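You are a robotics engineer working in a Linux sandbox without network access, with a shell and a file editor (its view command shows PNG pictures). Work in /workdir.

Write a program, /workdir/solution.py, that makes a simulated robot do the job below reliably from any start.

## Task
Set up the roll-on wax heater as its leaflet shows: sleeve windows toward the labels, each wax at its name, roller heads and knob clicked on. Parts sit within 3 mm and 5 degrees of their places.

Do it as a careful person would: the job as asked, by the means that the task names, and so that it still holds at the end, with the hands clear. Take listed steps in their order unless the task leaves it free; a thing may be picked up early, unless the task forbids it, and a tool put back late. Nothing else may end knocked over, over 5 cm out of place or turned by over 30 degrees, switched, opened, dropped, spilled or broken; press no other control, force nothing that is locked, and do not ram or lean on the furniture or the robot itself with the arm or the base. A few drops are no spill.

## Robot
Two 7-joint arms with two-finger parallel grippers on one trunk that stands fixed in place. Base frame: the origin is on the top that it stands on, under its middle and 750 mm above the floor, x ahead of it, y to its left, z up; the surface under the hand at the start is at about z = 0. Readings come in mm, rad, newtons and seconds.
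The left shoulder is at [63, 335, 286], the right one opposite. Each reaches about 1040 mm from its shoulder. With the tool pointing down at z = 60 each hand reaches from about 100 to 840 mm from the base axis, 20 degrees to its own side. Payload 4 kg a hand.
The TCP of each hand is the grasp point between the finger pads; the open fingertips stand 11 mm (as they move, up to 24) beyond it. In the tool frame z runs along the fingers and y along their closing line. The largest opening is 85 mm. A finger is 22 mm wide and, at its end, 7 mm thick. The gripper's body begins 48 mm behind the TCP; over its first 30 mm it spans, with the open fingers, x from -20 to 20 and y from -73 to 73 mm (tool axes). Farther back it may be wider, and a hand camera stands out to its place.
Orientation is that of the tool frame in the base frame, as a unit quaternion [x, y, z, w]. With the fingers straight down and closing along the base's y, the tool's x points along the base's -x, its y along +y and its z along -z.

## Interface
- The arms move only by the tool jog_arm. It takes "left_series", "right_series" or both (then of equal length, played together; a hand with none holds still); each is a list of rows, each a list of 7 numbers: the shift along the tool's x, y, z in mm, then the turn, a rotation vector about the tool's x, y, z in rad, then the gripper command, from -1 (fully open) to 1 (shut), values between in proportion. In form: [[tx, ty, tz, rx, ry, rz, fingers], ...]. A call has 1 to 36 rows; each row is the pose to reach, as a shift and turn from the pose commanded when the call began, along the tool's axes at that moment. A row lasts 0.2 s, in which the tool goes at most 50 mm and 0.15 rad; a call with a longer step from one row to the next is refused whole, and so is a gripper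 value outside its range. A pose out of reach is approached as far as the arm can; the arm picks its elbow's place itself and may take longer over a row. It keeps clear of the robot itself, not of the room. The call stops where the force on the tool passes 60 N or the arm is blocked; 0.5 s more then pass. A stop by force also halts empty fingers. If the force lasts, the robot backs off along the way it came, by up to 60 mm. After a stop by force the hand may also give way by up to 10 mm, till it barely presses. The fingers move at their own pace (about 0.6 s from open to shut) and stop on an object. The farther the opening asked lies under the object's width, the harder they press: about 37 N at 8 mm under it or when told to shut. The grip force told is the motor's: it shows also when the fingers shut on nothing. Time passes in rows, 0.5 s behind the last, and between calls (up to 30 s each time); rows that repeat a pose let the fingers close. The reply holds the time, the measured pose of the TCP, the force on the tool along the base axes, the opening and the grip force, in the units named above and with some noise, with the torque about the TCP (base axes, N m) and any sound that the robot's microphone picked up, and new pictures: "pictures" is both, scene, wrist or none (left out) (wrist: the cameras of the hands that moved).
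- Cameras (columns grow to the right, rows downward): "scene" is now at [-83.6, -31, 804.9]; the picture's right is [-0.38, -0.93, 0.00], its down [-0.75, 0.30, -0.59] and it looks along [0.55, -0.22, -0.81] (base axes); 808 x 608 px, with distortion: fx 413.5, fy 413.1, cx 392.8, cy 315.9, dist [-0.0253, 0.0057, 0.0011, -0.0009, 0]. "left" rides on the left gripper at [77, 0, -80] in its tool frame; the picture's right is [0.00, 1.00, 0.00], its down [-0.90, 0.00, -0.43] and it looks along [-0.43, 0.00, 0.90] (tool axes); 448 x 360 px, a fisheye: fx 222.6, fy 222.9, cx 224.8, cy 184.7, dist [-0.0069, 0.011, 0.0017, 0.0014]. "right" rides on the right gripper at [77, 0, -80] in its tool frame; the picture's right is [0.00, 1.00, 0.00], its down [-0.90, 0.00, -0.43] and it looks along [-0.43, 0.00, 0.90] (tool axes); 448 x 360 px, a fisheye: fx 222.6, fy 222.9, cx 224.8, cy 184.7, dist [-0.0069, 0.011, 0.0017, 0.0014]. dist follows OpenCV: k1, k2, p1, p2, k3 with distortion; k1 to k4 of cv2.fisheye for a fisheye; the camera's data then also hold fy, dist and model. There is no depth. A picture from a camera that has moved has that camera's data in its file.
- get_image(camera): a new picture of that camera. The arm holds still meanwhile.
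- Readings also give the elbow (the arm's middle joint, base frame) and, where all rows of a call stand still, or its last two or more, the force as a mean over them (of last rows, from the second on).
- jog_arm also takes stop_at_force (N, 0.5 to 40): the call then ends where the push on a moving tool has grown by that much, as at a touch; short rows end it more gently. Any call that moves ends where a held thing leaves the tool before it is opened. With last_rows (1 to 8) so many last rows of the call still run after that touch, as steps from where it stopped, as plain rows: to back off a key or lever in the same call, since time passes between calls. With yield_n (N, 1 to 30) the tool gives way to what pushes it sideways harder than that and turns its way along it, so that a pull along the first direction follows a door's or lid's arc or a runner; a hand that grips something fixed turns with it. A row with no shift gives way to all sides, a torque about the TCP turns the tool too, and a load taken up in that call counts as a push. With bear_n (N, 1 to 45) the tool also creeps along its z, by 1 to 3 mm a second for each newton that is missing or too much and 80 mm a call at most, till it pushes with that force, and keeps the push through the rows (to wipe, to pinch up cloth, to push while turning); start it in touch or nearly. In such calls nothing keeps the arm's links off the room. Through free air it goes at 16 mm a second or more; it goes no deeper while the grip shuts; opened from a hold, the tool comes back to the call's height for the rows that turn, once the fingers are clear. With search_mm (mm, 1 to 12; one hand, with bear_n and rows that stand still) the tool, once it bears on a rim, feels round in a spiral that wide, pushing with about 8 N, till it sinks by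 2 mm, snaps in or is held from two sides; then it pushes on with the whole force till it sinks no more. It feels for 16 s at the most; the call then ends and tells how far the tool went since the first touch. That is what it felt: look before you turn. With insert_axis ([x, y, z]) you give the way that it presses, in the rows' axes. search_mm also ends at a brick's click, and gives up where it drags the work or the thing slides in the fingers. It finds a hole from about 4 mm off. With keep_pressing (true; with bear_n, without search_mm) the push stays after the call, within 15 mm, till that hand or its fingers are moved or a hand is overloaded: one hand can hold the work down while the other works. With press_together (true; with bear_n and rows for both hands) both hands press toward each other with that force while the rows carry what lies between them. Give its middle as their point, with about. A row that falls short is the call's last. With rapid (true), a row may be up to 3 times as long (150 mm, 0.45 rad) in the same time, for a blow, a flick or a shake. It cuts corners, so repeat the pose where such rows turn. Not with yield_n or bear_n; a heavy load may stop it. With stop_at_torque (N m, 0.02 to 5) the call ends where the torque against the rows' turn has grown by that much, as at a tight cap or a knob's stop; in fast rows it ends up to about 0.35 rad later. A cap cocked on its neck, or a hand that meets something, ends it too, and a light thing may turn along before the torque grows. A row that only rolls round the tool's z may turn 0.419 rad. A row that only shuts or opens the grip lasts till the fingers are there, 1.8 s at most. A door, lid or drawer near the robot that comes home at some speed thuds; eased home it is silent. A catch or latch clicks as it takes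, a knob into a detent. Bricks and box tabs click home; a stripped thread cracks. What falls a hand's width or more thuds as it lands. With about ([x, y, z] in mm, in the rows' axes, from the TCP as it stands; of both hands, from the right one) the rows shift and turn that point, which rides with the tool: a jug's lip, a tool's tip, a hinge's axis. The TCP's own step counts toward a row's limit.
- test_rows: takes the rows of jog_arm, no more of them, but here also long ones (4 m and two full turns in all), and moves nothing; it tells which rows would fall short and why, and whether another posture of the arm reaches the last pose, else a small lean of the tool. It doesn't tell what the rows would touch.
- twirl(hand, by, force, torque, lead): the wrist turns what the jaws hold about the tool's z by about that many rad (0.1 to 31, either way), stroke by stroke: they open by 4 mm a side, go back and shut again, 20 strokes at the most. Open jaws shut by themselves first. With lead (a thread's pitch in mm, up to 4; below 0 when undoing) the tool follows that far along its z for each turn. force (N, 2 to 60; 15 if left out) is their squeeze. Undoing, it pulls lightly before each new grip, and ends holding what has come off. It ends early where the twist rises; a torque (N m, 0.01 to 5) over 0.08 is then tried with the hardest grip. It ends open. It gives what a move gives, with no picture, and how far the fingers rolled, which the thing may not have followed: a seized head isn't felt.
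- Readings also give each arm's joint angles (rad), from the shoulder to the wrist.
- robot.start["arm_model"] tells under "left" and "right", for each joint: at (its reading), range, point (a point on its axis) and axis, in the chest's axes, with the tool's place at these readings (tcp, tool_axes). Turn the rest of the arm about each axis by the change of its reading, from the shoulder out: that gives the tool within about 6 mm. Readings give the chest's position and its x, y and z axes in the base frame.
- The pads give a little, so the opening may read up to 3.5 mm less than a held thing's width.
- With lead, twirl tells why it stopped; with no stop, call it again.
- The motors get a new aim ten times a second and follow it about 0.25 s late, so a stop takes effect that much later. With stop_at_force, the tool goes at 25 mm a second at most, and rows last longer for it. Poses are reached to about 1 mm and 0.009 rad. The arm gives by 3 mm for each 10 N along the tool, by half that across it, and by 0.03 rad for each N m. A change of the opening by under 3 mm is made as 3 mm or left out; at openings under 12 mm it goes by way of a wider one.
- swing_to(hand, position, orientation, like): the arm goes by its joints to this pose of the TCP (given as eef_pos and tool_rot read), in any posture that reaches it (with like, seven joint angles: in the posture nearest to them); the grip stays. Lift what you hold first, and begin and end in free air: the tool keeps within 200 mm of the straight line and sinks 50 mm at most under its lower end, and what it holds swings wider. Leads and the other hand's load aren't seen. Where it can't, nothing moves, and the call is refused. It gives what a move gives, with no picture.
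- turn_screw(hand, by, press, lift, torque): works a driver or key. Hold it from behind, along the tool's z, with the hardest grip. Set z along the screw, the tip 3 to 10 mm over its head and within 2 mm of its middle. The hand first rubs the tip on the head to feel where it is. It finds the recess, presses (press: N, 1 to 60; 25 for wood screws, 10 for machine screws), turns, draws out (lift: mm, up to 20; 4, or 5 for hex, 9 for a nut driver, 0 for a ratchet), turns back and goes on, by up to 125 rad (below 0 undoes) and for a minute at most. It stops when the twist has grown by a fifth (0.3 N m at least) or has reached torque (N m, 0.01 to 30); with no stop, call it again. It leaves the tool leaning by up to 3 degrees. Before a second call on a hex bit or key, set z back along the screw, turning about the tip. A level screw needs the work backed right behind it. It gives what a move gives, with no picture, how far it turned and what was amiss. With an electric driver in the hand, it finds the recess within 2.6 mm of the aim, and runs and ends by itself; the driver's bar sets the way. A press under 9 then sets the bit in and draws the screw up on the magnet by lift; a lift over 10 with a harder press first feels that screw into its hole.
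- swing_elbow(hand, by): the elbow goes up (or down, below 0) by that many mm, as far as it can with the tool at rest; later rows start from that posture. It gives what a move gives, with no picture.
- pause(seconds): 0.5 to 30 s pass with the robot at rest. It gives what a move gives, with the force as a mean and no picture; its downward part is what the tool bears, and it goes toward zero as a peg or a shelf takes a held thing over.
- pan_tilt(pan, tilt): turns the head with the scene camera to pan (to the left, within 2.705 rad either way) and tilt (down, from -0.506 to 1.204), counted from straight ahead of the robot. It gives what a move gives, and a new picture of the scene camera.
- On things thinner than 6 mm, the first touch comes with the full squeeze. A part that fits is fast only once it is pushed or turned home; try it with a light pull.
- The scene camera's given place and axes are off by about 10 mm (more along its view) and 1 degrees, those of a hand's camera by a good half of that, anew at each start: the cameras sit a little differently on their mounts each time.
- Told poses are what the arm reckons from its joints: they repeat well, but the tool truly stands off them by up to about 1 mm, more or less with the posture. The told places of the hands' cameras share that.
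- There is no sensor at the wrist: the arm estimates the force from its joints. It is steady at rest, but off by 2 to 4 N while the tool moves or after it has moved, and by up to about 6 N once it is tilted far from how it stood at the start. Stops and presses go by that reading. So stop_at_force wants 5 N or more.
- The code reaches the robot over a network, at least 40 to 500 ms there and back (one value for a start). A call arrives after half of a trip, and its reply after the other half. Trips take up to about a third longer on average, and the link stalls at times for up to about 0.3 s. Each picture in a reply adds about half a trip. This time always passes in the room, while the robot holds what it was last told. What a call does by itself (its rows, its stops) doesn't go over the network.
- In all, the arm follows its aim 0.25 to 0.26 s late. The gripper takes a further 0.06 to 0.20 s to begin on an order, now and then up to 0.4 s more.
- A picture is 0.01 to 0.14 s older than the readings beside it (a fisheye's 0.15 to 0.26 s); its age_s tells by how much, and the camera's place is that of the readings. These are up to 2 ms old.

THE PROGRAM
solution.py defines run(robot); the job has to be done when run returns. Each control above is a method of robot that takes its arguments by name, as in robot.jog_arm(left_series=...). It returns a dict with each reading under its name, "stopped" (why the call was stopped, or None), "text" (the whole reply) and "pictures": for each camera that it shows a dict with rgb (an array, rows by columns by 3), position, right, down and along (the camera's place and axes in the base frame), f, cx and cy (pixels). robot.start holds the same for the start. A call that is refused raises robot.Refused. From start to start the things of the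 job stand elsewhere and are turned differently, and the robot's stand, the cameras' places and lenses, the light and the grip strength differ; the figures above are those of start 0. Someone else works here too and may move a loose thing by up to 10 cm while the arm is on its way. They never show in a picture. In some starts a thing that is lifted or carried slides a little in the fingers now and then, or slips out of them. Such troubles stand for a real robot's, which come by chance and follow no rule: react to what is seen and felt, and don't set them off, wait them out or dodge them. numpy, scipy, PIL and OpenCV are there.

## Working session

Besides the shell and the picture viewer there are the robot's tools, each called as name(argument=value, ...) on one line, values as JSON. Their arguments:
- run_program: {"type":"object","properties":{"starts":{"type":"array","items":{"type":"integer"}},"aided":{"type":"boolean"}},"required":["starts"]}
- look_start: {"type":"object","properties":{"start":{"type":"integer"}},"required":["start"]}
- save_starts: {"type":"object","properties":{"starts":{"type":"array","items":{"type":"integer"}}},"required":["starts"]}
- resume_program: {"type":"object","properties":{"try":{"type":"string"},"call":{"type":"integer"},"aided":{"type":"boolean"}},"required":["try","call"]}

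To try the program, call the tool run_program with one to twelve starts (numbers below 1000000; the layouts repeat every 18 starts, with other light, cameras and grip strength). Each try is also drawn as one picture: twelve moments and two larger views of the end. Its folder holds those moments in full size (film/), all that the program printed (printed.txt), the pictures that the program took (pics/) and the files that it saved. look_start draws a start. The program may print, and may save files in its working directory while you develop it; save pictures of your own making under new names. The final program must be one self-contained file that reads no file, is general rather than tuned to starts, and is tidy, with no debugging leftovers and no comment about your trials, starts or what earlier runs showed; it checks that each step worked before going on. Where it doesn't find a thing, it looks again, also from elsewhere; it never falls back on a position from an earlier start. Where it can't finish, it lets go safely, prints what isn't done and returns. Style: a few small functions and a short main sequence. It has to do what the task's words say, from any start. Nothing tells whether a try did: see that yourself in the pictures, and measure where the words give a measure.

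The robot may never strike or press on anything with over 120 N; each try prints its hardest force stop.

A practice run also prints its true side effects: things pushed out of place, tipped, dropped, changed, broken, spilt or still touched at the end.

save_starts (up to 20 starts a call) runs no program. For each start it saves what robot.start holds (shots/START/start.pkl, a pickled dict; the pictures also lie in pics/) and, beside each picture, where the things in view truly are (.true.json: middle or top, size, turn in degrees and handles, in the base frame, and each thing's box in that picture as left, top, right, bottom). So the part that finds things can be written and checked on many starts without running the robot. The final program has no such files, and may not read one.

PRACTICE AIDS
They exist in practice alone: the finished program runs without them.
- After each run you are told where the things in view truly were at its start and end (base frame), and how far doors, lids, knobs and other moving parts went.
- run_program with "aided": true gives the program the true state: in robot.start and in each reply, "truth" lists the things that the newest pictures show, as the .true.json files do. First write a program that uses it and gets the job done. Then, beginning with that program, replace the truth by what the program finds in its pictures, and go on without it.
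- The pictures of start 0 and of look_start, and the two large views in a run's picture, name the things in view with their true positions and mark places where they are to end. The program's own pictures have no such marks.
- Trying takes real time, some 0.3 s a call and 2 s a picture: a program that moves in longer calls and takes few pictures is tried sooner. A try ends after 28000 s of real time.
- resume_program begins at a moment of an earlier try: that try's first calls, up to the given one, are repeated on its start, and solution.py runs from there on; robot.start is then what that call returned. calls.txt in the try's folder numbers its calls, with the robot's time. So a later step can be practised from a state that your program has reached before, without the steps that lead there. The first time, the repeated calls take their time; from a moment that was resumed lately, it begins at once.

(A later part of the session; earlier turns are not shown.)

run_program(starts=[110,111,112,113,114,115,116,117,4523,77780])

```text
start 110: the program ran to its end; ended at 1154 s after 461 calls; force stops 0; side effects: none; picture: runs/026_start110/film.png
truly, at the start (base frame, mm): heater dock middle [426.0, -211.0, 32.0], turned -45.0 degrees; heating sleeve middle [80.0, -192.0, 44.0], turned -32.0 degrees; honey roll-on cartridge middle [715.0, -426.0, 63.0], turned 90.0 degrees; roller cover middle [205.0, -170.0, 20.0], turned 78.0 degrees; heating sleeve middle [202.0, -49.0, 52.0], turned 175.0 degrees; rose roll-on cartridge middle [476.0, -638.0, 55.0], turned 65.0 degrees; roller cover middle [347.0, -279.0, 20.0], turned 9.0 degrees; heating sleeve middle [218.0, 42.0, 52.0], turned -45.0 degrees; aloe roll-on cartridge middle [649.0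, -480.0, 63.0], turned 105.0 degrees; roller cover middle [295.0, -52.0, 20.0], turned -132.0 degrees; roller head middle [499.0, -449.0, 23.0], turned -45.0 degrees; roller head middle [568.0, -416.0, 23.0], turned 68.0 degrees; roller head middle [630.0, -365.0, 23.0], turned -37.0 degrees; heat knob middle [266.0, -226.0, 18.0], turned -127.0 degrees; wax heater leaflet middle [574.0, -89.0, 133.0], turned -45.0 degrees; wax board middle [396.0, -240.0, 4.0], turned -45.0 degrees
truly, at the end (base frame, mm): heater dock middle [428.0, -210.0, 32.0], turned -45.0 degrees; heating sleeve middle [480.0, -251.0, 68.0], turned -45.0 degrees; honey roll-on cartridge middle [359.0, -131.0, 89.0], turned -45.0 degrees; roller cover middle [420.0, -190.0, 160.0], turned 135.0 degrees; heating sleeve middle [359.0, -131.0, 68.0], turned -45.0 degrees; rose roll-on cartridge middle [420.0, -191.0, 89.0], turned 135.0 degrees; roller cover middle [480.0, -251.0, 160.0], turned 135.0 degrees; heating sleeve middle [420.0, -191.0, 68.0], turned -45.0 degrees; aloe roll-on cartridge middle [480.0, -251.0, 89.0], turned 135.0 degrees; roller cover middle [359.0, -130.0, 160.0], turned 135.0 degrees; roller head middle [420.0, -191.0, 150.0], turned -45.0 degrees; roller head middle [359.0, -131.0, 150.0], turned -45.0 degrees; roller head middle [480.0, -251.0, 150.0], turned -45.0 degrees; heat knob middle [521.0, -298.0, 54.0], turned 114.0 degrees
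The heater is set up.

start 111: the program ran to its end; ended at 1290 s after 476 calls; force stops 0; side effects: none; picture: runs/026_start111/film.png
truly, at the start (base frame, mm): heater dock middle [505.0, -297.0, 32.0], turned -46.0 degrees; heating sleeve middle [196.0, -143.0, 52.0], turned -46.0 degrees; honey roll-on cartridge middle [771.0, -508.0, 63.0], turned -24.0 degrees; roller cover middle [268.0, -220.0, 20.0], turned -46.0 degrees; heating sleeve middle [230.0, -63.0, 52.0], turned -102.0 degrees; rose roll-on cartridge middle [543.0, -663.0, 55.0], turned -13.0 degrees; roller cover middle [337.0, -186.0, 20.0], turned 137.0 degrees; heating sleeve middle [418.0, -17.0, 44.0], turned -119.0 degrees; aloe roll-on cartridge middle [731.0, -573.0, 63.0], turned -99.0 degrees; roller cover middle [369.0, -122.0, 20.0], turned -46.0 degrees; roller head middle [529.0, -470.0, 23.0], turned 118.0 degrees; roller head middle [662.0, -521.0, 23.0], turned 103.0 degrees; roller head middle [712.0, -448.0, 23.0], turned -112.0 degrees; heat knob middle [364.0, -274.0, 18.0], turned 131.0 degrees; wax board middle [475.0, -326.0, 4.0], turned -46.0 degrees; wax heater leaflet middle [682.0, -197.0, 133.0], turned -43.0 degrees
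truly, at the end (base frame, mm): heater dock middle [507.0, -297.0, 32.0], turned -46.0 degrees; heating sleeve middle [557.0, -338.0, 68.0], turned -46.0 degrees; honey roll-on cartridge middle [440.0, -215.0, 89.0], turned -45.0 degrees; roller cover middle [557.0, -338.0, 160.0], turned -46.0 degrees; heating sleeve middle [440.0, -215.0, 68.0], turned -45.0 degrees; rose roll-on cartridge middle [498.0, -276.0, 89.0], turned -46.0 degrees; roller cover middle [439.0, -215.0, 160.0], turned -46.0 degrees; heating sleeve middle [498.0, -276.0, 68.0], turned -46.0 degrees; aloe roll-on cartridge middle [557.0, -338.0, 89.0], turned -47.0 degrees; roller cover middle [498.0, -276.0, 160.0], turned 134.0 degrees; roller head middle [439.0, -215.0, 151.0], turned 135.0 degrees; roller head middle [498.0, -276.0, 151.0], turned 134.0 degrees; roller head middle [557.0, -338.0, 150.0], turned -47.0 degrees; heat knob middle [598.0, -386.0, 54.0], turned 136.0 degrees
aloe sleeve: the sleeve slipped out of the fingers
The heater is set up.

start 112: the program ran to its end; ended at 1096 s after 450 calls; force stops 0; side effects: none; picture: runs/026_start112/film.png
truly, at the start (base frame, mm): heater dock middle [451.0, -212.0, 32.0], turned -48.0 degrees; heating sleeve middle [58.0, -147.0, 44.0], turned 157.0 degrees; honey roll-on cartridge middle [477.0, -378.0, 63.0], turned 45.0 degrees; roller cover middle [211.0, -106.0, 20.0], turned -141.0 degrees; heating sleeve middle [139.0, 28.0, 52.0], turned -152.0 degrees; rose roll-on cartridge middle [425.0, -612.0, 55.0], turned 136.0 degrees; roller cover middle [313.0, -244.0, 20.0], turned -72.0 degrees; heating sleeve middle [205.0, 83.0, 52.0], turned -4.0 degrees; aloe roll-on cartridge middle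 [680.0, -431.0, 63.0], turned 126.0 degrees; roller cover middle [308.0, -63.0, 20.0], turned -124.0 degrees; roller head middle [378.0, -349.0, 23.0], turned -62.0 degrees; roller head middle [548.0, -399.0, 23.0], turned -45.0 degrees; roller head middle [622.0, -338.0, 23.0], turned 174.0 degrees; heat knob middle [221.0, -186.0, 18.0], turned -69.0 degrees; wax heater leaflet middle [527.0, -38.0, 133.0], turned -44.0 degrees; wax board middle [396.0, -240.0, 4.0], turned -45.0 degrees
truly, at the end (base frame, mm): heater dock middle [452.0, -212.0, 32.0], turned -48.0 degrees; heating sleeve middle [501.0, -255.0, 68.0], turned -49.0 degrees; honey roll-on cartridge middle [388.0, -129.0, 89.0], turned -48.0 degrees; roller cover middle [388.0, -129.0, 160.0], turned -48.0 degrees; heating sleeve middle [445.0, -192.0, 68.0], turned -48.0 degrees; rose roll-on cartridge middle [445.0, -191.0, 89.0], turned 131.0 degrees; roller cover middle [445.0, -192.0, 160.0], turned -49.0 degrees; heating sleeve middle [388.0, -129.0, 68.0], turned -48.0 degrees; aloe roll-on cartridge middle [501.0, -255.0, 89.0], turned 131.0 degrees; roller cover middle [501.0, -255.0, 160.0], turned 131.0 degrees; roller head middle [445.0, -191.0, 151.0], turned -49.0 degrees; roller head middle [501.0, -255.0, 150.0], turned -49.0 degrees; roller head middle [388.0, -129.0, 150.0], turned -48.0 degrees; heat knob middle [540.0, -305.0, 54.0], turned -87.0 degrees
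The heater is set up.

start 113: the program ran to its end; ended at 1477 s after 608 calls; force stops 0; side effects: none; picture: runs/026_start113/film.png
truly, at the start (base frame, mm): heater dock middle [426.0, -211.0, 32.0], turned -45.0 degrees; heating sleeve middle [93.0, -182.0, 44.0], turned 14.0 degrees; honey roll-on cartridge middle [461.0, -379.0, 63.0], turned 148.0 degrees; roller cover middle [202.0, -103.0, 20.0], turned -101.0 degrees; heating sleeve middle [57.0, 70.0, 19.0], turned -129.0 degrees; rose roll-on cartridge middle [613.0, -615.0, 55.0], turned -83.0 degrees; roller cover middle [340.0, -319.0, 20.0], turned 98.0 degrees; heating sleeve middle [190.0, 90.0, 52.0], turned -92.0 degrees; aloe roll-on cartridge middle [758.0, -358.0, 13.0], turned -20.0 degrees; roller cover middle [315.0, -28.0, 20.0], turned -77.0 degrees; roller head middle [473.0, -476.0, 20.0], turned 152.0 degrees; roller head middle [599.0, -401.0, 23.0], turned -142.0 degrees; roller head middle [632.0, -338.0, 23.0], turned 143.0 degrees; heat knob middle [296.0, -203.0, 18.0], turned -125.0 degrees; wax heater leaflet middle [550.0, -47.0, 133.0], turned -47.0 degrees; wax board middle [396.0, -240.0, 4.0], turned -45.0 degrees
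truly, at the end (base frame, mm): heater dock middle [426.0, -210.0, 32.0], turned -45.0 degrees; heating sleeve middle [418.0, -191.0, 68.0], turned -45.0 degrees; honey roll-on cartridge middle [358.0, -130.0, 89.0], turned -45.0 degrees; roller cover middle [417.0, -190.0, 160.0], turned -45.0 degrees; heating sleeve middle [478.0, -251.0, 68.0], turned -45.0 degrees; rose roll-on cartridge middle [417.0, -191.0, 89.0], turned -45.0 degrees; roller cover middle [479.0, -251.0, 160.0], turned -45.0 degrees; heating sleeve middle [357.0, -130.0, 68.0], turned -45.0 degrees; aloe roll-on cartridge middle [479.0, -251.0, 89.0], turned -45.0 degrees; roller cover middle [358.0, -130.0, 160.0], turned 135.0 degrees; roller head middle [417.0, -191.0, 150.0], turned 135.0 degrees; roller head middle [358.0, -130.0, 150.0], turned 135.0 degrees; roller head middle [479.0, -251.0, 150.0], turned 135.0 degrees; heat knob middle [520.0, -298.0, 54.0], turned -82.0 degrees
The heater is set up.

start 114: the program ran to its end; ended at 1199 s after 468 calls; force stops 0; side effects: none; picture: runs/026_start114/film.png
truly, at the start (base frame, mm): heater dock middle [426.0, -211.0, 32.0], turned -45.0 degrees; heating sleeve middle [127.0, -99.0, 52.0], turned 56.0 degrees; honey roll-on cartridge middle [707.0, -448.0, 63.0], turned 102.0 degrees; roller cover middle [353.0, -315.0, 20.0], turned -151.0 degrees; heating sleeve middle [127.0, -1.0, 52.0], turned 50.0 degrees; rose roll-on cartridge middle [554.0, -489.0, 63.0], turned 7.0 degrees; roller cover middle [297.0, -252.0, 20.0], turned 135.0 degrees; heating sleeve middle [306.0, 39.0, 48.0], turned -167.0 degrees; aloe roll-on cartridge middle [619.0, -423.0, 63.0], turned 133.0 degrees; roller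 cover middle [333.0, -26.0, 19.0], turned 52.0 degrees; roller head middle [430.0, -387.0, 23.0], turned 150.0 degrees; roller head middle [548.0, -399.0, 23.0], turned -45.0 degrees; roller head middle [598.0, -350.0, 23.0], turned -45.0 degrees; heat knob middle [216.0, -210.0, 16.0], turned -47.0 degrees; wax heater leaflet middle [603.0, -124.0, 133.0], turned -48.0 degrees; wax board middle [396.0, -240.0, 4.0], turned -45.0 degrees
truly, at the end (base frame, mm): heater dock middle [427.0, -210.0, 32.0], turned -45.0 degrees; heating sleeve middle [418.0, -190.0, 68.0], turned -45.0 degrees; honey roll-on cartridge middle [357.0, -131.0, 89.0], turned -45.0 degrees; roller cover middle [357.0, -130.0, 160.0], turned 135.0 degrees; heating sleeve middle [478.0, -250.0, 68.0], turned -45.0 degrees; rose roll-on cartridge middle [417.0, -190.0, 89.0], turned -45.0 degrees; roller cover middle [417.0, -190.0, 160.0], turned -45.0 degrees; heating sleeve middle [357.0, -131.0, 68.0], turned -45.0 degrees; aloe roll-on cartridge middle [477.0, -250.0, 89.0], turned 135.0 degrees; roller cover middle [478.0, -250.0, 160.0], turned 135.0 degrees; roller head middle [357.0, -131.0, 150.0], turned -45.0 degrees; roller head middle [417.0, -190.0, 150.0], turned -45.0 degrees; roller head middle [477.0, -250.0, 150.0], turned -45.0 degrees; heat knob middle [520.0, -298.0, 54.0], turned 24.0 degrees
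The heater is set up.

start 115: the program ran to its end; ended at 1238 s after 522 calls; force stops 0; side effects: none; picture: runs/026_start115/film.png
truly, at the start (base frame, mm): heater dock middle [355.0, -281.0, 32.0], turned -45.0 degrees; heating sleeve middle [54.0, -157.0, 52.0], turned -15.0 degrees; honey roll-on cartridge middle [603.0, -453.0, 63.0], turned 149.0 degrees; roller cover middle [117.0, -209.0, 20.0], turned -45.0 degrees; heating sleeve middle [85.0, -89.0, 52.0], turned 122.0 degrees; rose roll-on cartridge middle [379.0, -668.0, 55.0], turned -105.0 degrees; roller cover middle [166.0, -159.0, 20.0], turned -45.0 degrees; heating sleeve middle [180.0, 30.0, 47.0], turned -10.0 degrees; aloe roll-on cartridge middle [592.0, -673.0, 13.0], turned 10.0 degrees; roller cover middle [216.0, -110.0, 20.0], turned -45.0 degrees; roller head middle [368.0, -511.0, 20.0], turned 142.0 degrees; roller head middle [477.0, -470.0, 23.0], turned -45.0 degrees; roller head middle [527.0, -421.0, 23.0], turned -45.0 degrees; heat knob middle [158.0, -255.0, 18.0], turned 0.0 degrees; wax heater leaflet middle [505.0, -156.0, 133.0], turned -51.0 degrees; wax board middle [325.0, -311.0, 4.0], turned -45.0 degrees
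truly, at the end (base frame, mm): heater dock middle [356.0, -281.0, 32.0], turned -45.0 degrees; heating sleeve middle [406.0, -322.0, 68.0], turned -45.0 degrees; honey roll-on cartridge middle [287.0, -201.0, 89.0], turned -45.0 degrees; roller cover middle [406.0, -322.0, 160.0], turned 135.0 degrees; heating sleeve middle [347.0, -261.0, 68.0], turned -45.0 degrees; rose roll-on cartridge middle [348.0, -260.0, 89.0], turned -45.0 degrees; roller cover middle [347.0, -261.0, 160.0], turned -45.0 degrees; heating sleeve middle [287.0, -201.0, 68.0], turned -45.0 degrees; aloe roll-on cartridge middle [406.0, -322.0, 89.0], turned 135.0 degrees; roller cover middle [287.0, -200.0, 160.0], turned 135.0 degrees; roller head middle [348.0, -261.0, 151.0], turned 135.0 degrees; roller head middle [287.0, -201.0, 151.0], turned 135.0 degrees; roller head middle [406.0, -322.0, 150.0], turned -45.0 degrees; heat knob middle [449.0, -369.0, 54.0], turned -89.0 degrees
The heater is set up.

start 116: the program ran to its end; ended at 791 s after 313 calls; force stops 0; side effects: wx sleeve0 is still touched; picture: runs/026_start116/film.png
truly, at the start (base frame, mm): heater dock middle [355.0, -281.0, 32.0], turned -45.0 degrees; heating sleeve middle [-5.0, -229.0, 44.0], turned 10.0 degrees; honey roll-on cartridge middle [684.0, -587.0, 25.0], turned -62.0 degrees; roller cover middle [249.0, -337.0, 20.0], turned 18.0 degrees; heating sleeve middle [58.0, -103.0, 52.0], turned 72.0 degrees; rose roll-on cartridge middle [401.0, -637.0, 25.0], turned -149.0 degrees; roller cover middle [173.0, -124.0, 20.0], turned 90.0 degrees; heating sleeve middle [105.0, 22.0, 51.0], turned 77.0 degrees; aloe roll-on cartridge middle [281.0, -504.0, 13.0], turned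 106.0 degrees; roller cover middle [260.0, -107.0, 20.0], turned -135.0 degrees; roller head middle [428.0, -520.0, 23.0], turned -45.0 degrees; roller head middle [477.0, -470.0, 23.0], turned -45.0 degrees; roller head middle [527.0, -421.0, 23.0], turned -45.0 degrees; heat knob middle [183.0, -298.0, 18.0], turned -111.0 degrees; wax heater leaflet middle [502.0, -149.0, 133.0], turned -44.0 degrees; wax board middle [325.0, -311.0, 4.0], turned -45.0 degrees
truly, at the end (base frame, mm): heater dock middle [355.0, -281.0, 32.0], turned -45.0 degrees; heating sleeve middle [605.0, -576.0, 367.0], turned 100.0 degrees; honey roll-on cartridge middle [684.0, -587.0, 25.0], turned -62.0 degrees; roller cover middle [249.0, -337.0, 20.0], turned 18.0 degrees; heating sleeve middle [286.0, -201.0, 68.0], turned -45.0 degrees; rose roll-on cartridge middle [401.0, -637.0, 25.0], turned -149.0 degrees; roller cover middle [173.0, -124.0, 20.0], turned 90.0 degrees; heating sleeve middle [346.0, -262.0, 68.0], turned -45.0 degrees; aloe roll-on cartridge middle [281.0, -504.0, 13.0], turned 106.0 degrees; roller cover middle [260.0, -107.0, 20.0], turned -135.0 degrees; roller head middle [428.0, -520.0, 23.0], turned -45.0 degrees; roller head middle [477.0, -470.0, 23.0], turned -45.0 degrees; roller head middle [527.0, -421.0, 23.0], turned -45.0 degrees; heat knob middle [448.0, -369.0, 54.0], turned 108.0 degrees; client towel middle [773.0, -635.0, 29.0], its own corners [[739.0, -735.0, 3.0], [772.0, -603.0, 3.0], [849.0, -504.0, 3.0], [717.0, -724.0, 29.0]], 19% lying open
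knob: the knob is not where it was
knob: the knob slipped out of the fingers
aloe sleeve: the sleeve slipped out of the fingers
aloe sleeve: the right arm stopped on its way: it fell short
aloe sleeve: it found no way there; nothing moved
aloe sleeve: the right arm stopped on its way: it fell short
aloe sleeve: it found no way there; nothing moved
aloe sleeve: the right arm stopped on its way: it fell short
aloe sleeve: it found no way there; nothing moved
aloe sleeve: it found no way there; nothing moved
aloe sleeve: it found no way there; nothing moved
aloe sleeve: it found no way there; nothing moved
aloe sleeve: it found no way there; nothing moved
aloe sleeve: it found no way there; nothing moved
aloe sleeve: it found no way there; nothing moved
aloe sleeve: it found no way there; nothing moved
aloe sleeve: it found no way there; nothing moved
aloe sleeve: it found no way there; nothing moved
aloe sleeve: it found no way there; nothing moved
aloe sleeve: it found no way there; nothing moved
aloe sleeve: it found no way there; nothing moved
aloe sleeve: it found no way there; nothing moved
aloe sleeve: it found no way there; nothing moved
aloe sleeve: it found no way there; nothing moved
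knob: it found no way there; nothing moved
right hand: it found no way there; nothing moved
right hand: it found no way there; nothing moved
right hand: row 1 steps farther than a row can; nothing moved
Not done: the right hand is not parked.
Not done: aloe sleeve, honey cartridge, rose cartridge, aloe cartridge, honey roller head, rose roller head, aloe roller head, honey cover, rose cover, aloe cover

start 117: the program ran to its end; ended at 1176 s after 468 calls; force stops 0; side effects: none; picture: runs/026_start117/film.png
truly, at the start (base frame, mm): heater dock middle [496.0, -281.0, 32.0], turned -45.0 degrees; heating sleeve middle [194.0, -148.0, 52.0], turned -168.0 degrees; honey roll-on cartridge middle [757.0, -522.0, 63.0], turned -44.0 degrees; roller cover middle [297.0, -297.0, 18.0], turned 37.0 degrees; heating sleeve middle [237.0, -81.0, 52.0], turned -45.0 degrees; rose roll-on cartridge middle [564.0, -649.0, 55.0], turned 180.0 degrees; roller cover middle [271.0, -177.0, 20.0], turned 58.0 degrees; heating sleeve middle [360.0, 21.0, 44.0], turned 74.0 degrees; aloe roll-on cartridge middle [504.0, -459.0, 63.0], turned 142.0 degrees; roller cover middle [357.0, -110.0, 20.0], turned -45.0 degrees; roller head middle [569.0, -520.0, 23.0], turned -45.0 degrees; roller head middle [619.0, -470.0, 23.0], turned -45.0 degrees; roller head middle [695.0, -432.0, 23.0], turned -100.0 degrees; heat knob middle [359.0, -247.0, 18.0], turned -49.0 degrees; wax heater leaflet middle [680.0, -176.0, 133.0], turned -48.0 degrees; practice nail stick middle [812.0, 62.0, 4.0], turned -125.0 degrees
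truly, at the end (base frame, mm): heater dock middle [498.0, -281.0, 32.0], turned -45.0 degrees; heating sleeve middle [549.0, -322.0, 68.0], turned -45.0 degrees; honey roll-on cartridge middle [429.0, -202.0, 89.0], turned 135.0 degrees; roller cover middle [550.0, -321.0, 160.0], turned 135.0 degrees; heating sleeve middle [429.0, -202.0, 68.0], turned -45.0 degrees; rose roll-on cartridge middle [490.0, -261.0, 89.0], turned 135.0 degrees; roller cover middle [489.0, -261.0, 160.0], turned 135.0 degrees; heating sleeve middle [490.0, -262.0, 68.0], turned -45.0 degrees; aloe roll-on cartridge middle [550.0, -321.0, 89.0], turned 135.0 degrees; roller cover middle [430.0, -202.0, 160.0], turned 135.0 degrees; roller head middle [550.0, -321.0, 150.0], turned -45.0 degrees; roller head middle [490.0, -261.0, 150.0], turned -45.0 degrees; roller head middle [429.0, -202.0, 151.0], turned -45.0 degrees; heat knob middle [592.0, -369.0, 54.0], turned -107.0 degrees
honey cartridge: the honey slipped out of the fingers
The heater is set up.

start 4523: the program ran to its end; ended at 1921 s after 690 calls; force stops 0; side effects: none; picture: runs/026_start4523/film.png
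truly, at the start (base frame, mm): heater dock middle [426.0, -211.0, 32.0], turned -45.0 degrees; heating sleeve middle [93.0, -182.0, 44.0], turned 14.0 degrees; honey roll-on cartridge middle [461.0, -379.0, 63.0], turned 148.0 degrees; roller cover middle [202.0, -102.0, 20.0], turned -101.0 degrees; heating sleeve middle [57.0, 70.0, 19.0], turned -129.0 degrees; rose roll-on cartridge middle [613.0, -614.0, 55.0], turned -83.0 degrees; roller cover middle [340.0, -319.0, 20.0], turned 98.0 degrees; heating sleeve middle [190.0, 90.0, 52.0], turned -92.0 degrees; aloe roll-on cartridge middle [758.0, -358.0, 13.0], turned -20.0 degrees; roller cover middle [315.0, -28.0, 20.0], turned -77.0 degrees; roller head middle [473.0, -476.0, 20.0], turned 152.0 degrees; roller head middle [599.0, -401.0, 23.0], turned -142.0 degrees; roller head middle [632.0, -338.0, 23.0], turned 144.0 degrees; heat knob middle [296.0, -203.0, 18.0], turned -124.0 degrees; wax heater leaflet middle [550.0, -47.0, 133.0], turned -46.0 degrees; wax board middle [396.0, -240.0, 4.0], turned -45.0 degrees
truly, at the end (base frame, mm): heater dock middle [426.0, -211.0, 32.0], turned -45.0 degrees; heating sleeve middle [418.0, -191.0, 68.0], turned -45.0 degrees; honey roll-on cartridge middle [358.0, -131.0, 89.0], turned -44.0 degrees; roller cover middle [419.0, -190.0, 160.0], turned -45.0 degrees; heating sleeve middle [477.0, -251.0, 68.0], turned -45.0 degrees; rose roll-on cartridge middle [419.0, -190.0, 89.0], turned -45.0 degrees; roller cover middle [477.0, -251.0, 161.0], turned -45.0 degrees; heating sleeve middle [358.0, -130.0, 68.0], turned -45.0 degrees; aloe roll-on cartridge middle [477.0, -251.0, 89.0], turned -45.0 degrees; roller cover middle [358.0, -131.0, 160.0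], turned 135.0 degrees; roller head middle [419.0, -190.0, 151.0], turned 135.0 degrees; roller head middle [358.0, -131.0, 151.0], turned 135.0 degrees; roller head middle [477.0, -251.0, 151.0], turned 135.0 degrees; heat knob middle [519.0, -299.0, 54.0], turned -84.0 degrees
aloe cartridge: the aloe slipped out of the fingers
aloe cartridge: the aloe is not where it was
aloe cartridge: the aloe slipped out of the fingers
The heater is set up.

start 77780: the program ran to its end; ended at 1315 s after 471 calls; force stops 0; side effects: none; picture: runs/026_start77780/film.png
truly, at the start (base frame, mm): heater dock middle [426.0, -211.0, 32.0], turned -45.0 degrees; heating sleeve middle [80.0, -192.0, 44.0], turned -32.0 degrees; honey roll-on cartridge middle [715.0, -426.0, 63.0], turned 90.0 degrees; roller cover middle [205.0, -170.0, 20.0], turned 78.0 degrees; heating sleeve middle [202.0, -49.0, 52.0], turned 175.0 degrees; rose roll-on cartridge middle [476.0, -638.0, 55.0], turned 65.0 degrees; roller cover middle [346.0, -279.0, 20.0], turned 9.0 degrees; heating sleeve middle [218.0, 42.0, 52.0], turned -45.0 degrees; aloe roll-on cartridge middle [648.0, -480.0, 63.0], turned 104.0 degrees; roller cover middle [295.0, -52.0, 20.0], turned -132.0 degrees; roller head middle [499.0, -449.0, 23.0], turned -45.0 degrees; roller head middle [568.0, -416.0, 23.0], turned 68.0 degrees; roller head middle [630.0, -366.0, 23.0], turned -37.0 degrees; heat knob middle [266.0, -226.0, 18.0], turned -127.0 degrees; wax heater leaflet middle [574.0, -89.0, 133.0], turned -45.0 degrees; wax board middle [396.0, -240.0, 4.0], turned -45.0 degrees
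truly, at the end (base frame, mm): heater dock middle [426.0, -211.0, 32.0], turned -45.0 degrees; heating sleeve middle [478.0, -251.0, 68.0], turned -45.0 degrees; honey roll-on cartridge middle [357.0, -130.0, 89.0], turned -45.0 degrees; roller cover middle [417.0, -191.0, 160.0], turned 135.0 degrees; heating sleeve middle [417.0, -191.0, 68.0], turned -45.0 degrees; rose roll-on cartridge middle [417.0, -190.0, 89.0], turned 135.0 degrees; roller cover middle [478.0, -251.0, 160.0], turned 134.0 degrees; heating sleeve middle [357.0, -130.0, 68.0], turned -45.0 degrees; aloe roll-on cartridge middle [478.0, -251.0, 89.0], turned 135.0 degrees; roller cover middle [357.0, -130.0, 160.0], turned 135.0 degrees; roller head middle [417.0, -190.0, 150.0], turned -45.0 degrees; roller head middle [357.0, -130.0, 150.0], turned -45.0 degrees; roller head middle [478.0, -251.0, 151.0], turned -45.0 degrees; heat knob middle [519.0, -299.0, 54.0], turned 95.0 degrees
The heater is set up.
```

```bash
cd /workdir && cat src/d_arm.py && wc -l runs/026_start116/calls.txt && tail -n 90 runs/026_start116/calls.txt | cut -c1-260
```

```text
# ---------------------------------------------------------------- arms

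DOWN = pose(turn=PI * Y)
EYE = np.array([77., 0, -80])           # the hand camera in the tool frame
GAZE = np.array([-.34, 0, .94])         # the middle of its picture's part that the fingers leave free
OPEN = 85.
LEANING = (pose(turn=[0 * X] + [a * way for a in (.2, .4, .6) for way in compass(8)])[:, None]
           @ pose(turn=np.arange(24)[:, None] * PI / 12 * Z) @ DOWN).reshape(-1, 4, 4)  # a hand pointing down
TRUNK = np.array([*(pose(turn=k * PI / 8 * Z) @ block((-r, r), (-.2 * r, .2 * r), (0, top))
                    for k in range(8) for r, top in ((48, 52), (36, 100))),
                  block((-112, 73), (-28, 28), (96, 126)),
                  pose((-12, 0, 110), -.17 * Y) @ block((-26, 26), (-22, 22), (0, 760)),
                  block((10, 110), (280, 380), (0, 340)), block((10, 110), (-380, -280), (0, 340))])


def fingertip(gap):
    """How far the fingertips stand beyond the TCP at this opening."""
    return np.sqrt(57 ** 2 - (gap / 2 - 5) ** 2) - 31.9


def hand_blocks(gap, tip):
    """The fingers, the gripper's body, the camera and the wrist, in the tool frame."""
    fingers = [block((-x, x), (side * gap / 2, side * (gap / 2 + y)), (tip - z0, tip - z1)) for side in (1, -1)
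               for x, y, z0, z1 in ((11, 8, 0, 14), (11, 14, 14, 38), (15, 31, 42, 60), (20, 20, 40, 75))]
    return np.array(fingers + [block((-20, 20), (-70, 70), (-100, -48)), block((-40, 40), (-45, 45), (-170, -70)),
                               block((30, 96), (-25, 25), (-130, -72)), block((0, 92), (-48, 48), (-200, -130)),
                               block((-48, 48), (-48, 48), (-355, -170))])


def sweep(A, B, long_way=False, via=()):
    """Poses from A to B over the spots via, a row apart; the roll goes the short or the long way."""
    ends = []
    for T in (A, B):
        lean = unit(np.cross(-Z, T[:3, 2])) * np.arccos(np.clip(-T[2, 2], -1, 1))
        level = pose(turn=-lean) @ T
        ends.append(np.r_[T[2, 3], lean, np.arctan2(-level[1, 0], -level[0, 0])])
    change = ends[1] - ends[0]
    change[4] = (change[4] + PI) % (2 * PI) - PI
    change[4] -= long_way * np.copysign(2 * PI, change[4])
    spots = np.array([A[:2, 3], *via, B[:2, 3]])
    gone = np.r_[0, np.cumsum(norm(np.diff(spots, axis=0), axis=1) + 1e-9)]
    count = int(max(np.hypot(gone[-1], change[0]) / 30, norm(change[1:]) / .1)) + 1
    shares = np.arange(1, count + 1) / count
    steps = ends[0] + shares[:, None] * change
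    x, y = (np.interp(shares * gone[-1], gone, column) for column in spots.T)
    return pose(np.c_[x, y, steps[:, 0]], steps[:, 1:4]) @ pose(turn=steps[:, 4:] * Z) @ DOWN


class Arm:
    """One arm: its last readings, what it can reach, and its moves."""

    def __init__(self, robot, side):
        self.robot, self.side = robot, side
        self.sign = 1 if side == "left" else -1
        self.shoulder = np.array([60., 330 * self.sign, 286])
        self.mount = np.eye(4)          # from the told place of the hand camera to its true one
        self.calibrated = self.parked = self.stuck = self.clicked = False
        self.snags = NOTHING            # blocks at the places where it got stuck
        self.asked_gap = OPEN
        self.load = None                # the thing in the fingers
        self.grip = None                # its pose in the tool frame
        self.read(robot.start)

    def read(self, reply):
        self.reply = reply
        self.pose = pose(reply[self.side + "_eef_pos"], Rotation.from_quat(reply[self.side + "_tool_rot"]).as_rotvec())
        self.gap = reply[self.side + "_finger_gap"]
        if self.load:
            self.load.pose = self.pose @ self.grip
        return reply

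    def posture(self, T):
        """With the elbow up: the wrist's and elbow's places, and the wrist's bend and roll."""
        wrist = T[..., :3, 3] - 309.5 * T[..., :3, 2]
        reach = norm(wrist - self.shoulder, axis=-1, keepdims=True)
        out = (wrist - self.shoulder) / reach
        along = np.clip((421 ** 2 - 314.5 ** 2 + reach ** 2) / (2 * reach), -421, 421)
        elbow = self.shoulder + out * along + unit(Z - out * out[..., 2:]) * np.sqrt(421 ** 2 - along ** 2)
        x, y, z = (dot(unit(wrist - elbow), T[..., :3, axis]) for axis in range(3))
        return wrist, elbow, np.arccos(np.clip(z, -1, 1)), np.arctan2(y, x)

    def strain(self, T):
        """How near a pose lies to the limits of the arm: 0 well within them, 1 at the first."""
        wrist, elbow, bend, roll = self.posture(T)
        out, tool, upper = wrist - self.shoulder, T[..., :3, 3] - self.shoulder, unit(elbow - self.shoulder)
        off_upper_arm = norm(tool - upper * dot(tool, upper).clip(0)[..., None], axis=-1)
        reach, bearing = norm(out, axis=-1), abs(np.arctan2(out[..., 1], out[..., 0]))
        return np.max([(reach - 645) / 80, (345 - reach) / 85, (260 - norm(out[..., :2], axis=-1)) / 90,
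                       (bearing - 2.2) / .5, (200 - off_upper_arm) / 90, (.6 - bend) / .4, (bend - 1.55) / .4,
                       (abs(roll) - 1.9) / .8, 0 * roll], 0)

    def aloft(self, T, height):
        """The pose lifted to this height, and drawn in as far as the arm's length asks for that."""
        T = raised(T, max(height - T[2, 3], 0))
        out = self.posture(T)[0] - self.shoulder
        excess = norm(out[:2]) - np.sqrt(max(712 ** 2 - out[2] ** 2, 0))
        return pose(-max(excess, 0) * unit(out * (1, 1, 0))) @ T

    def blocks(self, T, hand):
        """The hand's blocks and the two long links, at each of these poses."""
        wrist, elbow, _, _ = self.posture(T)
        side = unit(np.cross(Z, wrist - self.shoulder))
        links = [frame((b - a) / 2, 48 * side, 48 * unit(np.cross(b - a, side)), (a + b) / 2)
                 for a, b in ((elbow, wrist), (.55 * self.shoulder + .45 * elbow, elbow))]
        return np.concatenate([T[:, None] @ hand, np.stack(links, 1)], 1)

    def jog(self, path, gap=None, **options):
        """One call through these poses; returns why it was stopped, or None."""
        self.asked_gap = self.asked_gap if gap is None else gap
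        rows = [[*row, 1 - 2 * self.asked_gap / OPEN] for row in between(self.pose, np.array(path)).tolist()]
        self.parked = False
        reply = self.read(self.robot.jog_arm(**{self.side + "_series": rows}, **options))
        heard = str(reply.get("heard"))
        self.clicked = (self.clicked or "snap" in heard or "click" in heard) and "pop" not in heard
        if self.load and (self.gap < self.asked_gap + 2.5 or "left the tool" in str(reply["stopped"])):
            part, self.load, part.score = self.load, None, 0
            raise Trouble(f"the {part.kind} slipped out of the fingers")
        return reply["stopped"]

    def follow(self, path, gap=None):
        """Goes along a path through free air and comes to rest."""
        path = [*path, path[-1], path[-1]]
        for first in range(0, len(path), 30):
            stretch = path[first:first + 30]
            stopped = self.jog(stretch, gap)
            miss = between(self.pose, stretch[-1])
            if stopped or norm(miss[:3]) > 15 or norm(miss[3:]) > .045 and first + 30 < len(path):
                self.stuck, self.snags = True, np.array([*self.snags[-2:], self.pose @ block(*[(-10, 10)] * 3)])
                raise Trouble(f"the {self.side} arm stopped on its way: {stopped or 'it fell short'}")
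            self.raise_elbow()
        if norm(self.pose[:3, 3] - path[-1][:3, 3]) > 2:
            self.jog(sweep(self.pose, path[-1]))

    def feel(self, goal, force, step=4.):
        """Goes straight toward a pose till something resists with this force; tells whether it did."""
        way = between(self.pose, goal)
        count = min(int(max(norm(way[:3]) / step, norm(way[3:]) / .05)) + 1, 36)
        change = np.arange(1, count + 1)[:, None] / count * way
        if self.jog(self.pose @ pose(change[:, :3], change[:, 3:]), stop_at_force=force):
            return True
        if norm(goal[:3, 3] - self.pose[:3, 3]) > 2.5:
            self.jog([self.pose @ inv(goal) @ self.pose])               # takes back the push that is left
        return False

    def raise_elbow(self):
        sag = self.posture(self.pose)[1] - self.reply[self.side + "_elbow"]
        if norm(sag) > 70 and sag[2] > 5:
            self.read(self.robot.swing_elbow(hand=self.side, by=float(sag[2])))

    def look(self):
        return View(self.robot.get_image(camera=self.side)["pictures"][self.side], self)

    def park(self):
        """Lifts the hand clear and swings it aside, elbow up."""
        if self.parked:
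            return
        self.jog(sweep(self.pose, self.aloft(self.pose, 400))[:36], None if self.load else OPEN)
        aside = pose(self.shoulder + (300, 200 * self.sign, 130), (self.sign * .6 + PI) * Z) @ DOWN
        self.read(self.robot.swing_to(
            hand=self.side, position=aside[:3, 3].tolist(), like=[-.6, .1, 0, 1.6, 0, 1.4, 0],
            orientation=Rotation.from_matrix(aside[:3, :3]).as_quat().tolist()))
        self.parked = True

    def untwist(self):
        """Starts afresh from the side if it got stuck, or if the upper arm has rolled over toward its limits."""
        if self.stuck or abs(self.reply[self.side + "_joint angles"][2]) > 1.5:
            self.stuck = False
            self.park()

291 runs/026_start116/calls.txt
202 543.8 s jog_arm
203 544.0 s get_image
204 551.3 s jog_arm
205 557.1 s jog_arm
206 557.2 s get_image
207 568.7 s jog_arm
208 568.9 s get_image
209 574.8 s jog_arm
210 575.0 s get_image
211 583.3 s jog_arm
212 584.6 s swing_elbow
213 585.6 s jog_arm
214 588.9 s jog_arm
215 592.3 s jog_arm
216 593.7 s jog_arm
217 599.2 s jog_arm
218 599.3 s get_image
219 604.8 s jog_arm
220 604.9 s get_image
221 612.2 s jog_arm
222 618.8 s jog_arm
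223 620.2 s jog_arm
224 620.3 s get_image
225 635.0 s jog_arm
226 635.1 s get_image
227 642.2 s jog_arm
228 643.5 s swing_elbow
229 647.8 s jog_arm
230 649.5 s swing_elbow
231 649.6 s get_image
232 660.1 s jog_arm
233 660.2 s get_image
234 661.5 s jog_arm
235 664.3 s jog_arm
236 666.0 s jog_arm
237 667.2 s jog_arm
238 674.4 s jog_arm
239 675.6 s jog_arm
240 675.7 s get_image
241 677.9 s jog_arm
242 680.5 s jog_arm
243 683.5 s jog_arm
244 684.7 s jog_arm
245 686.1 s jog_arm
246 693.0 s jog_arm
247 694.7 s swing_elbow
248 697.3 s jog_arm
249 698.8 s swing_elbow
250 698.9 s get_image
251 705.7 s jog_arm
252 707.9 s jog_arm
253 708.0 s get_image
254 719.8 s jog_arm
255 721.5 s swing_elbow
256 723.5 s jog_arm
257 724.6 s swing_elbow
258 724.6 s get_image
259 726.0 s jog_arm
260 726.9 s swing_elbow
261 729.5 s jog_arm
262 731.2 s jog_arm
263 732.5 s jog_arm
264 733.7 s swing_elbow
265 740.5 s jog_arm
266 741.9 s swing_elbow
267 743.4 s jog_arm
268 745.2 s jog_arm
269 746.8 s jog_arm
270 747.7 s jog_arm
271 750.1 s jog_arm
272 750.9 s jog_arm
273 752.5 s jog_arm
274 755.0 s jog_arm
275 756.8 s jog_arm
276 759.4 s jog_arm
277 761.3 s jog_arm
278 762.8 s jog_arm
279 764.6 s jog_arm
280 766.5 s jog_arm
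281 769.5 s jog_arm
282 771.9 s jog_arm
283 774.3 s jog_arm
284 776.7 s jog_arm
285 779.1 s jog_arm
286 780.9 s jog_arm
287 782.7 s jog_arm
288 785.6 s jog_arm
289 787.4 s jog_arm
290 788.8 s jog_arm
291 790.6 s jog_arm
```

View /workdir/runs/026_start116/film.png

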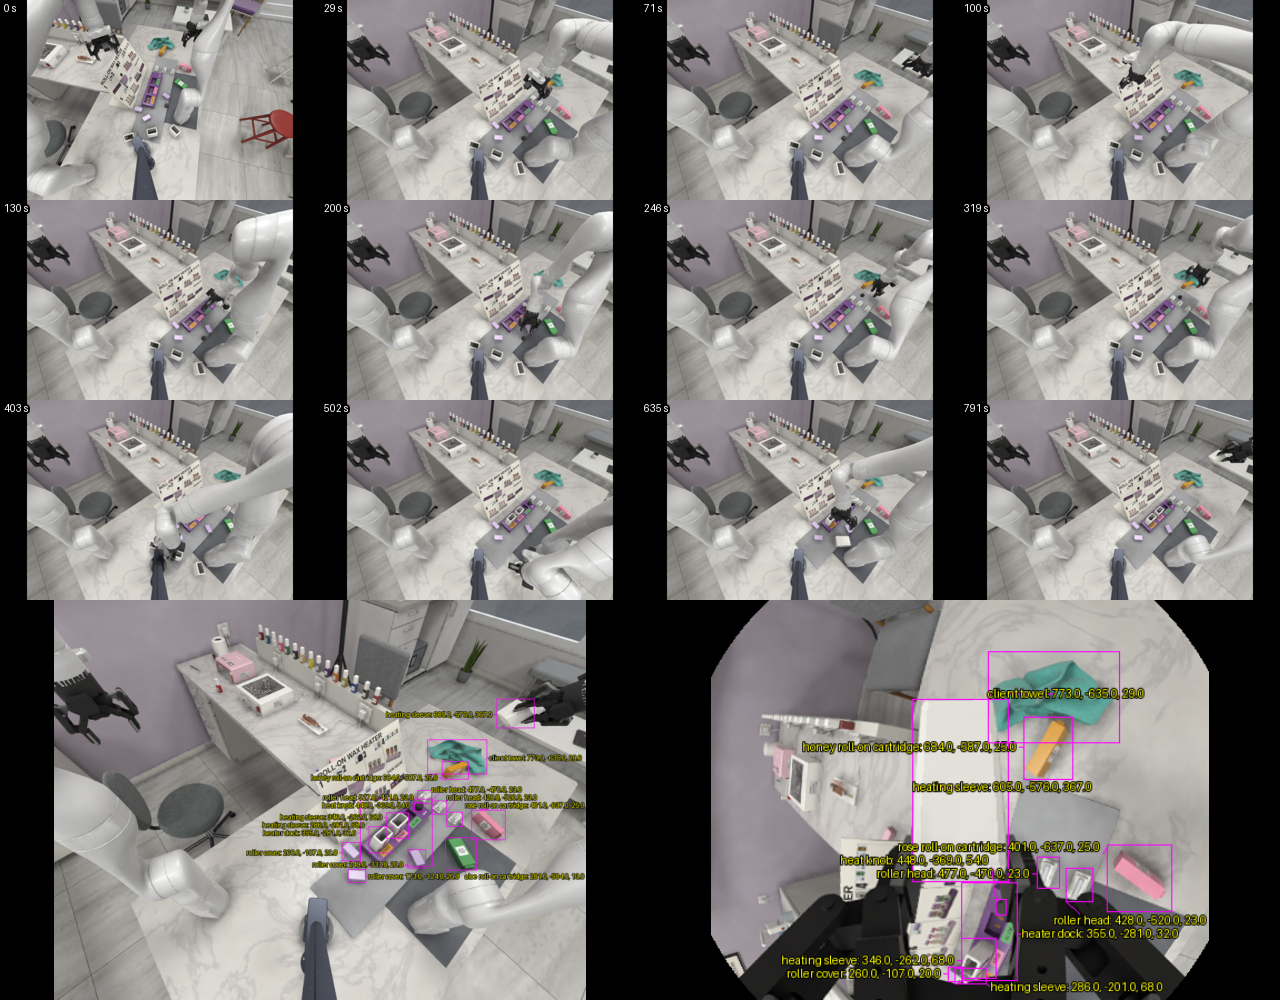

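```bash
cd /workdir; cat build.sh; ls dev; cat src/a_geometry.py
```

```text
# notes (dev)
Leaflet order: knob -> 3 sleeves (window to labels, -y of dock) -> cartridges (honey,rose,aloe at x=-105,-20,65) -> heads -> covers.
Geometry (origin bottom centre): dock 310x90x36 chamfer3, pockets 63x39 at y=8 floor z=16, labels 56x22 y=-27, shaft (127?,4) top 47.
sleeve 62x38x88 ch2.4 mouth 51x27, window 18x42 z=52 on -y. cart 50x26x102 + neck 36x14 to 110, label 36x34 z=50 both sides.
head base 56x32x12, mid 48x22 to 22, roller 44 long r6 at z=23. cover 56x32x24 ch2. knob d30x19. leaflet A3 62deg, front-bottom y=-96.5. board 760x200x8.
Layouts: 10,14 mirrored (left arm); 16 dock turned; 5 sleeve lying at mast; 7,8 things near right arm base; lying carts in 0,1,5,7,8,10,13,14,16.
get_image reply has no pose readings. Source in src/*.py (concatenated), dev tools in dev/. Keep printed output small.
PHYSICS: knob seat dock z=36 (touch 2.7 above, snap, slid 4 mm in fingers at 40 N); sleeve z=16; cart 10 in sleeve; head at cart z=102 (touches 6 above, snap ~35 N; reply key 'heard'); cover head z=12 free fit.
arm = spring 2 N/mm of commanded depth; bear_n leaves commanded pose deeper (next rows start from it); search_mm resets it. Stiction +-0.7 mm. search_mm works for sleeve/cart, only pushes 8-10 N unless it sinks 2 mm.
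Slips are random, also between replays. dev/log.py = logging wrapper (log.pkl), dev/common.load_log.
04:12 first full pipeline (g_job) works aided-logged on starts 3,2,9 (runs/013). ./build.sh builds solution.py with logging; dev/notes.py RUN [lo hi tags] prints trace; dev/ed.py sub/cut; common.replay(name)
05:50 planner fixed (skew grips, way_out routes); dev/plan_all.sh dry-runs all layouts; dev/calls.py RUN lo hi prints calls. Runs in one call are parallel (~25 min for a full job)
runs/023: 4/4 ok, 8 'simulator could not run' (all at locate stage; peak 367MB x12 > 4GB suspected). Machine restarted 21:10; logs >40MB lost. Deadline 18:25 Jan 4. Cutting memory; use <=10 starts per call
runs/024 (aided 82,83,85,86,87,89,91,92,97,98): 10/10, src_024. next: tidy + final.sh, unaided >=100
#!/bin/sh
cd /workdir && cat src/*.py dev/log.py > solution.py && python3 -m py_compile solution.py && echo built
base.py
calls.py
col.py
common.py
e1.py
e2.py
ed.py
insp.py
lint.py
log.py
meas.py
meas2.py
meas3.py
measure.py
mk_insp.py
mont.py
moved.py
notes.py
phys.py
phys2.py
phys3.py
plan_all.sh
spirals.py
stats.py
t_15.py
t_bias.py
t_bias2.py
t_c11.py
t_cal.py
t_cal2.py
t_ch.py
t_chain.py
t_d7.py
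t_dk.py
t_dock.py
t_drop.py
t_first.py
t_h16.py
t_hand.py
t_head.py
t_headm.py
t_hold.py
t_insp0.py
t_insp1.py
t_k.py
t_lag.py
t_leaf.py
t_leaf2.py
t_leaf3.py
t_lean.py
t_lean2.py
t_loc.py
t_mem.py
t_miss.py
t_moves.py
t_p2.py
t_plan.py
t_q.py
t_route.py
t_self.py
t_slide.py
t_slide2.py
t_slide3.py
t_slips.py
t_stock.py
t_synth.py
t_through.py
t_tilts.py
t_touch.py
t_why.py
t_why2.py
x_draw.py
x_turn.py
"""Sets up the roll-on wax heater in the leaflet's order: knob, sleeves, cartridges, heads, covers.

Every thing is a small solid model whose edges are fitted to the hand cameras' pictures.
Lengths are in mm, angles in rad; a pose is a 4 x 4 matrix in the base frame.
"""
from collections import namedtuple
from functools import cache, cached_property
from itertools import permutations, product

import cv2
import numpy as np
from numpy.linalg import inv, norm
from scipy.optimize import least_squares
from scipy.spatial.transform import Rotation

X, Y, Z = np.eye(3)
PI = np.pi
NOTHING = np.empty((0, 4, 4))


class Trouble(Exception):
    """A step did not work; the message says what was seen or felt."""


# ---------------------------------------------------------------- geometry

def unit(v):
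    return v / np.maximum(norm(v, axis=-1, keepdims=True), 1e-9)


def dot(a, b):
    return np.sum(a * b, axis=-1)


def compass(count):
    """So many level directions, evenly spread."""
    angles = np.arange(count) * 2 * PI / count
    return np.c_[np.cos(angles), np.sin(angles), 0 * angles]


def pose(shift=(0, 0, 0), turn=(0, 0, 0)):
    """One pose, or an array of them, from shifts and rotation vectors."""
    shift, turn = np.broadcast_arrays(np.array(shift, float), np.array(turn, float))
    T = np.tile(np.eye(4), shift.shape[:-1] + (1, 1))
    T[..., :3, :3] = Rotation.from_rotvec(turn.reshape(-1, 3).copy()).as_matrix().reshape(shift.shape + (3,))
    T[..., :3, 3] = shift
    return T


def frame(x, y, z, origin):
    """The pose (or poses) with these axes and this origin."""
    top = np.stack(np.broadcast_arrays(x, y, z, origin), -1)
    return np.concatenate([top, np.broadcast_to([0., 0, 0, 1], top.shape[:-2] + (1, 4))], -2)


def between(A, B):
    """The shift and turn that lead from pose A to pose B, in A's axes."""
    T = inv(A) @ B
    return np.concatenate([T[..., :3, 3], Rotation.from_matrix(T[..., :3, :3]).as_rotvec()], -1)


def place(T, points):
    return points @ T[:3, :3].T + T[:3, 3]


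def raised(T, by):
    return pose(np.multiply.outer(by, Z)) @ T


def block(xs, ys, zs):
    """A box between these bounds, as the matrix that maps the cube -1..1 onto it."""
    bounds = np.sort(np.array([xs, ys, zs], float))
    return frame(*np.diag(bounds[:, 1] - bounds[:, 0]) / 2, bounds.mean(1))


def grown(blocks, by):
    out = blocks.copy()
    out[..., :3, :3] *= np.maximum(1 + by / norm(out[..., :3, :3], axis=-2, keepdims=True), .01)
    return out


def clearance(moving, fixed, enough=30):
    """For each row of moving blocks, a lower bound of its distance from the fixed blocks."""
    span = abs(moving[..., :3, :3]).sum(-1)[:, :, None] + abs(fixed[:, :3, :3]).sum(-1)
    apart = (abs(moving[:, :, None, :3, 3] - fixed[:, :3, 3]) - span).max(-1)
    row, i, j = np.nonzero(apart < enough)
    a, b = moving[row, i, :3].swapaxes(1, 2), fixed[j, :3].swapaxes(1, 2)
    crossed = np.cross(a[:, :3, None], b[:, None, :3]).reshape(-1, 9, 3) + 1e-4 * Z
    axes = unit(np.concatenate([a[:, :3], b[:, :3], crossed], 1)).swapaxes(1, 2)
    gaps = abs((a[:, 3:] - b[:, 3:]) @ axes)[:, 0] - abs(a[:, :3] @ axes).sum(1) - abs(b[:, :3] @ axes).sum(1)
    least = np.full(len(moving), float(enough))
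    np.minimum.at(least, row, gaps.max(1))
    return least


def crossed_by(points, eye, blocks):
    """Which of the blocks (rows) lie between each point (columns) and the eye."""
    into = inv(blocks)
    start = points @ into[:, :3, :3].swapaxes(1, 2) + into[:, None, :3, 3]
    way = (into[:, :3, :3] @ eye + into[:, :3, 3])[:, None] - start + 1e-9
    low, high = (-1 - start) / way, (1 - start) / way
    return np.minimum(np.maximum(low, high).min(2), 1) > np.maximum(np.minimum(low, high).max(2), 0)
```

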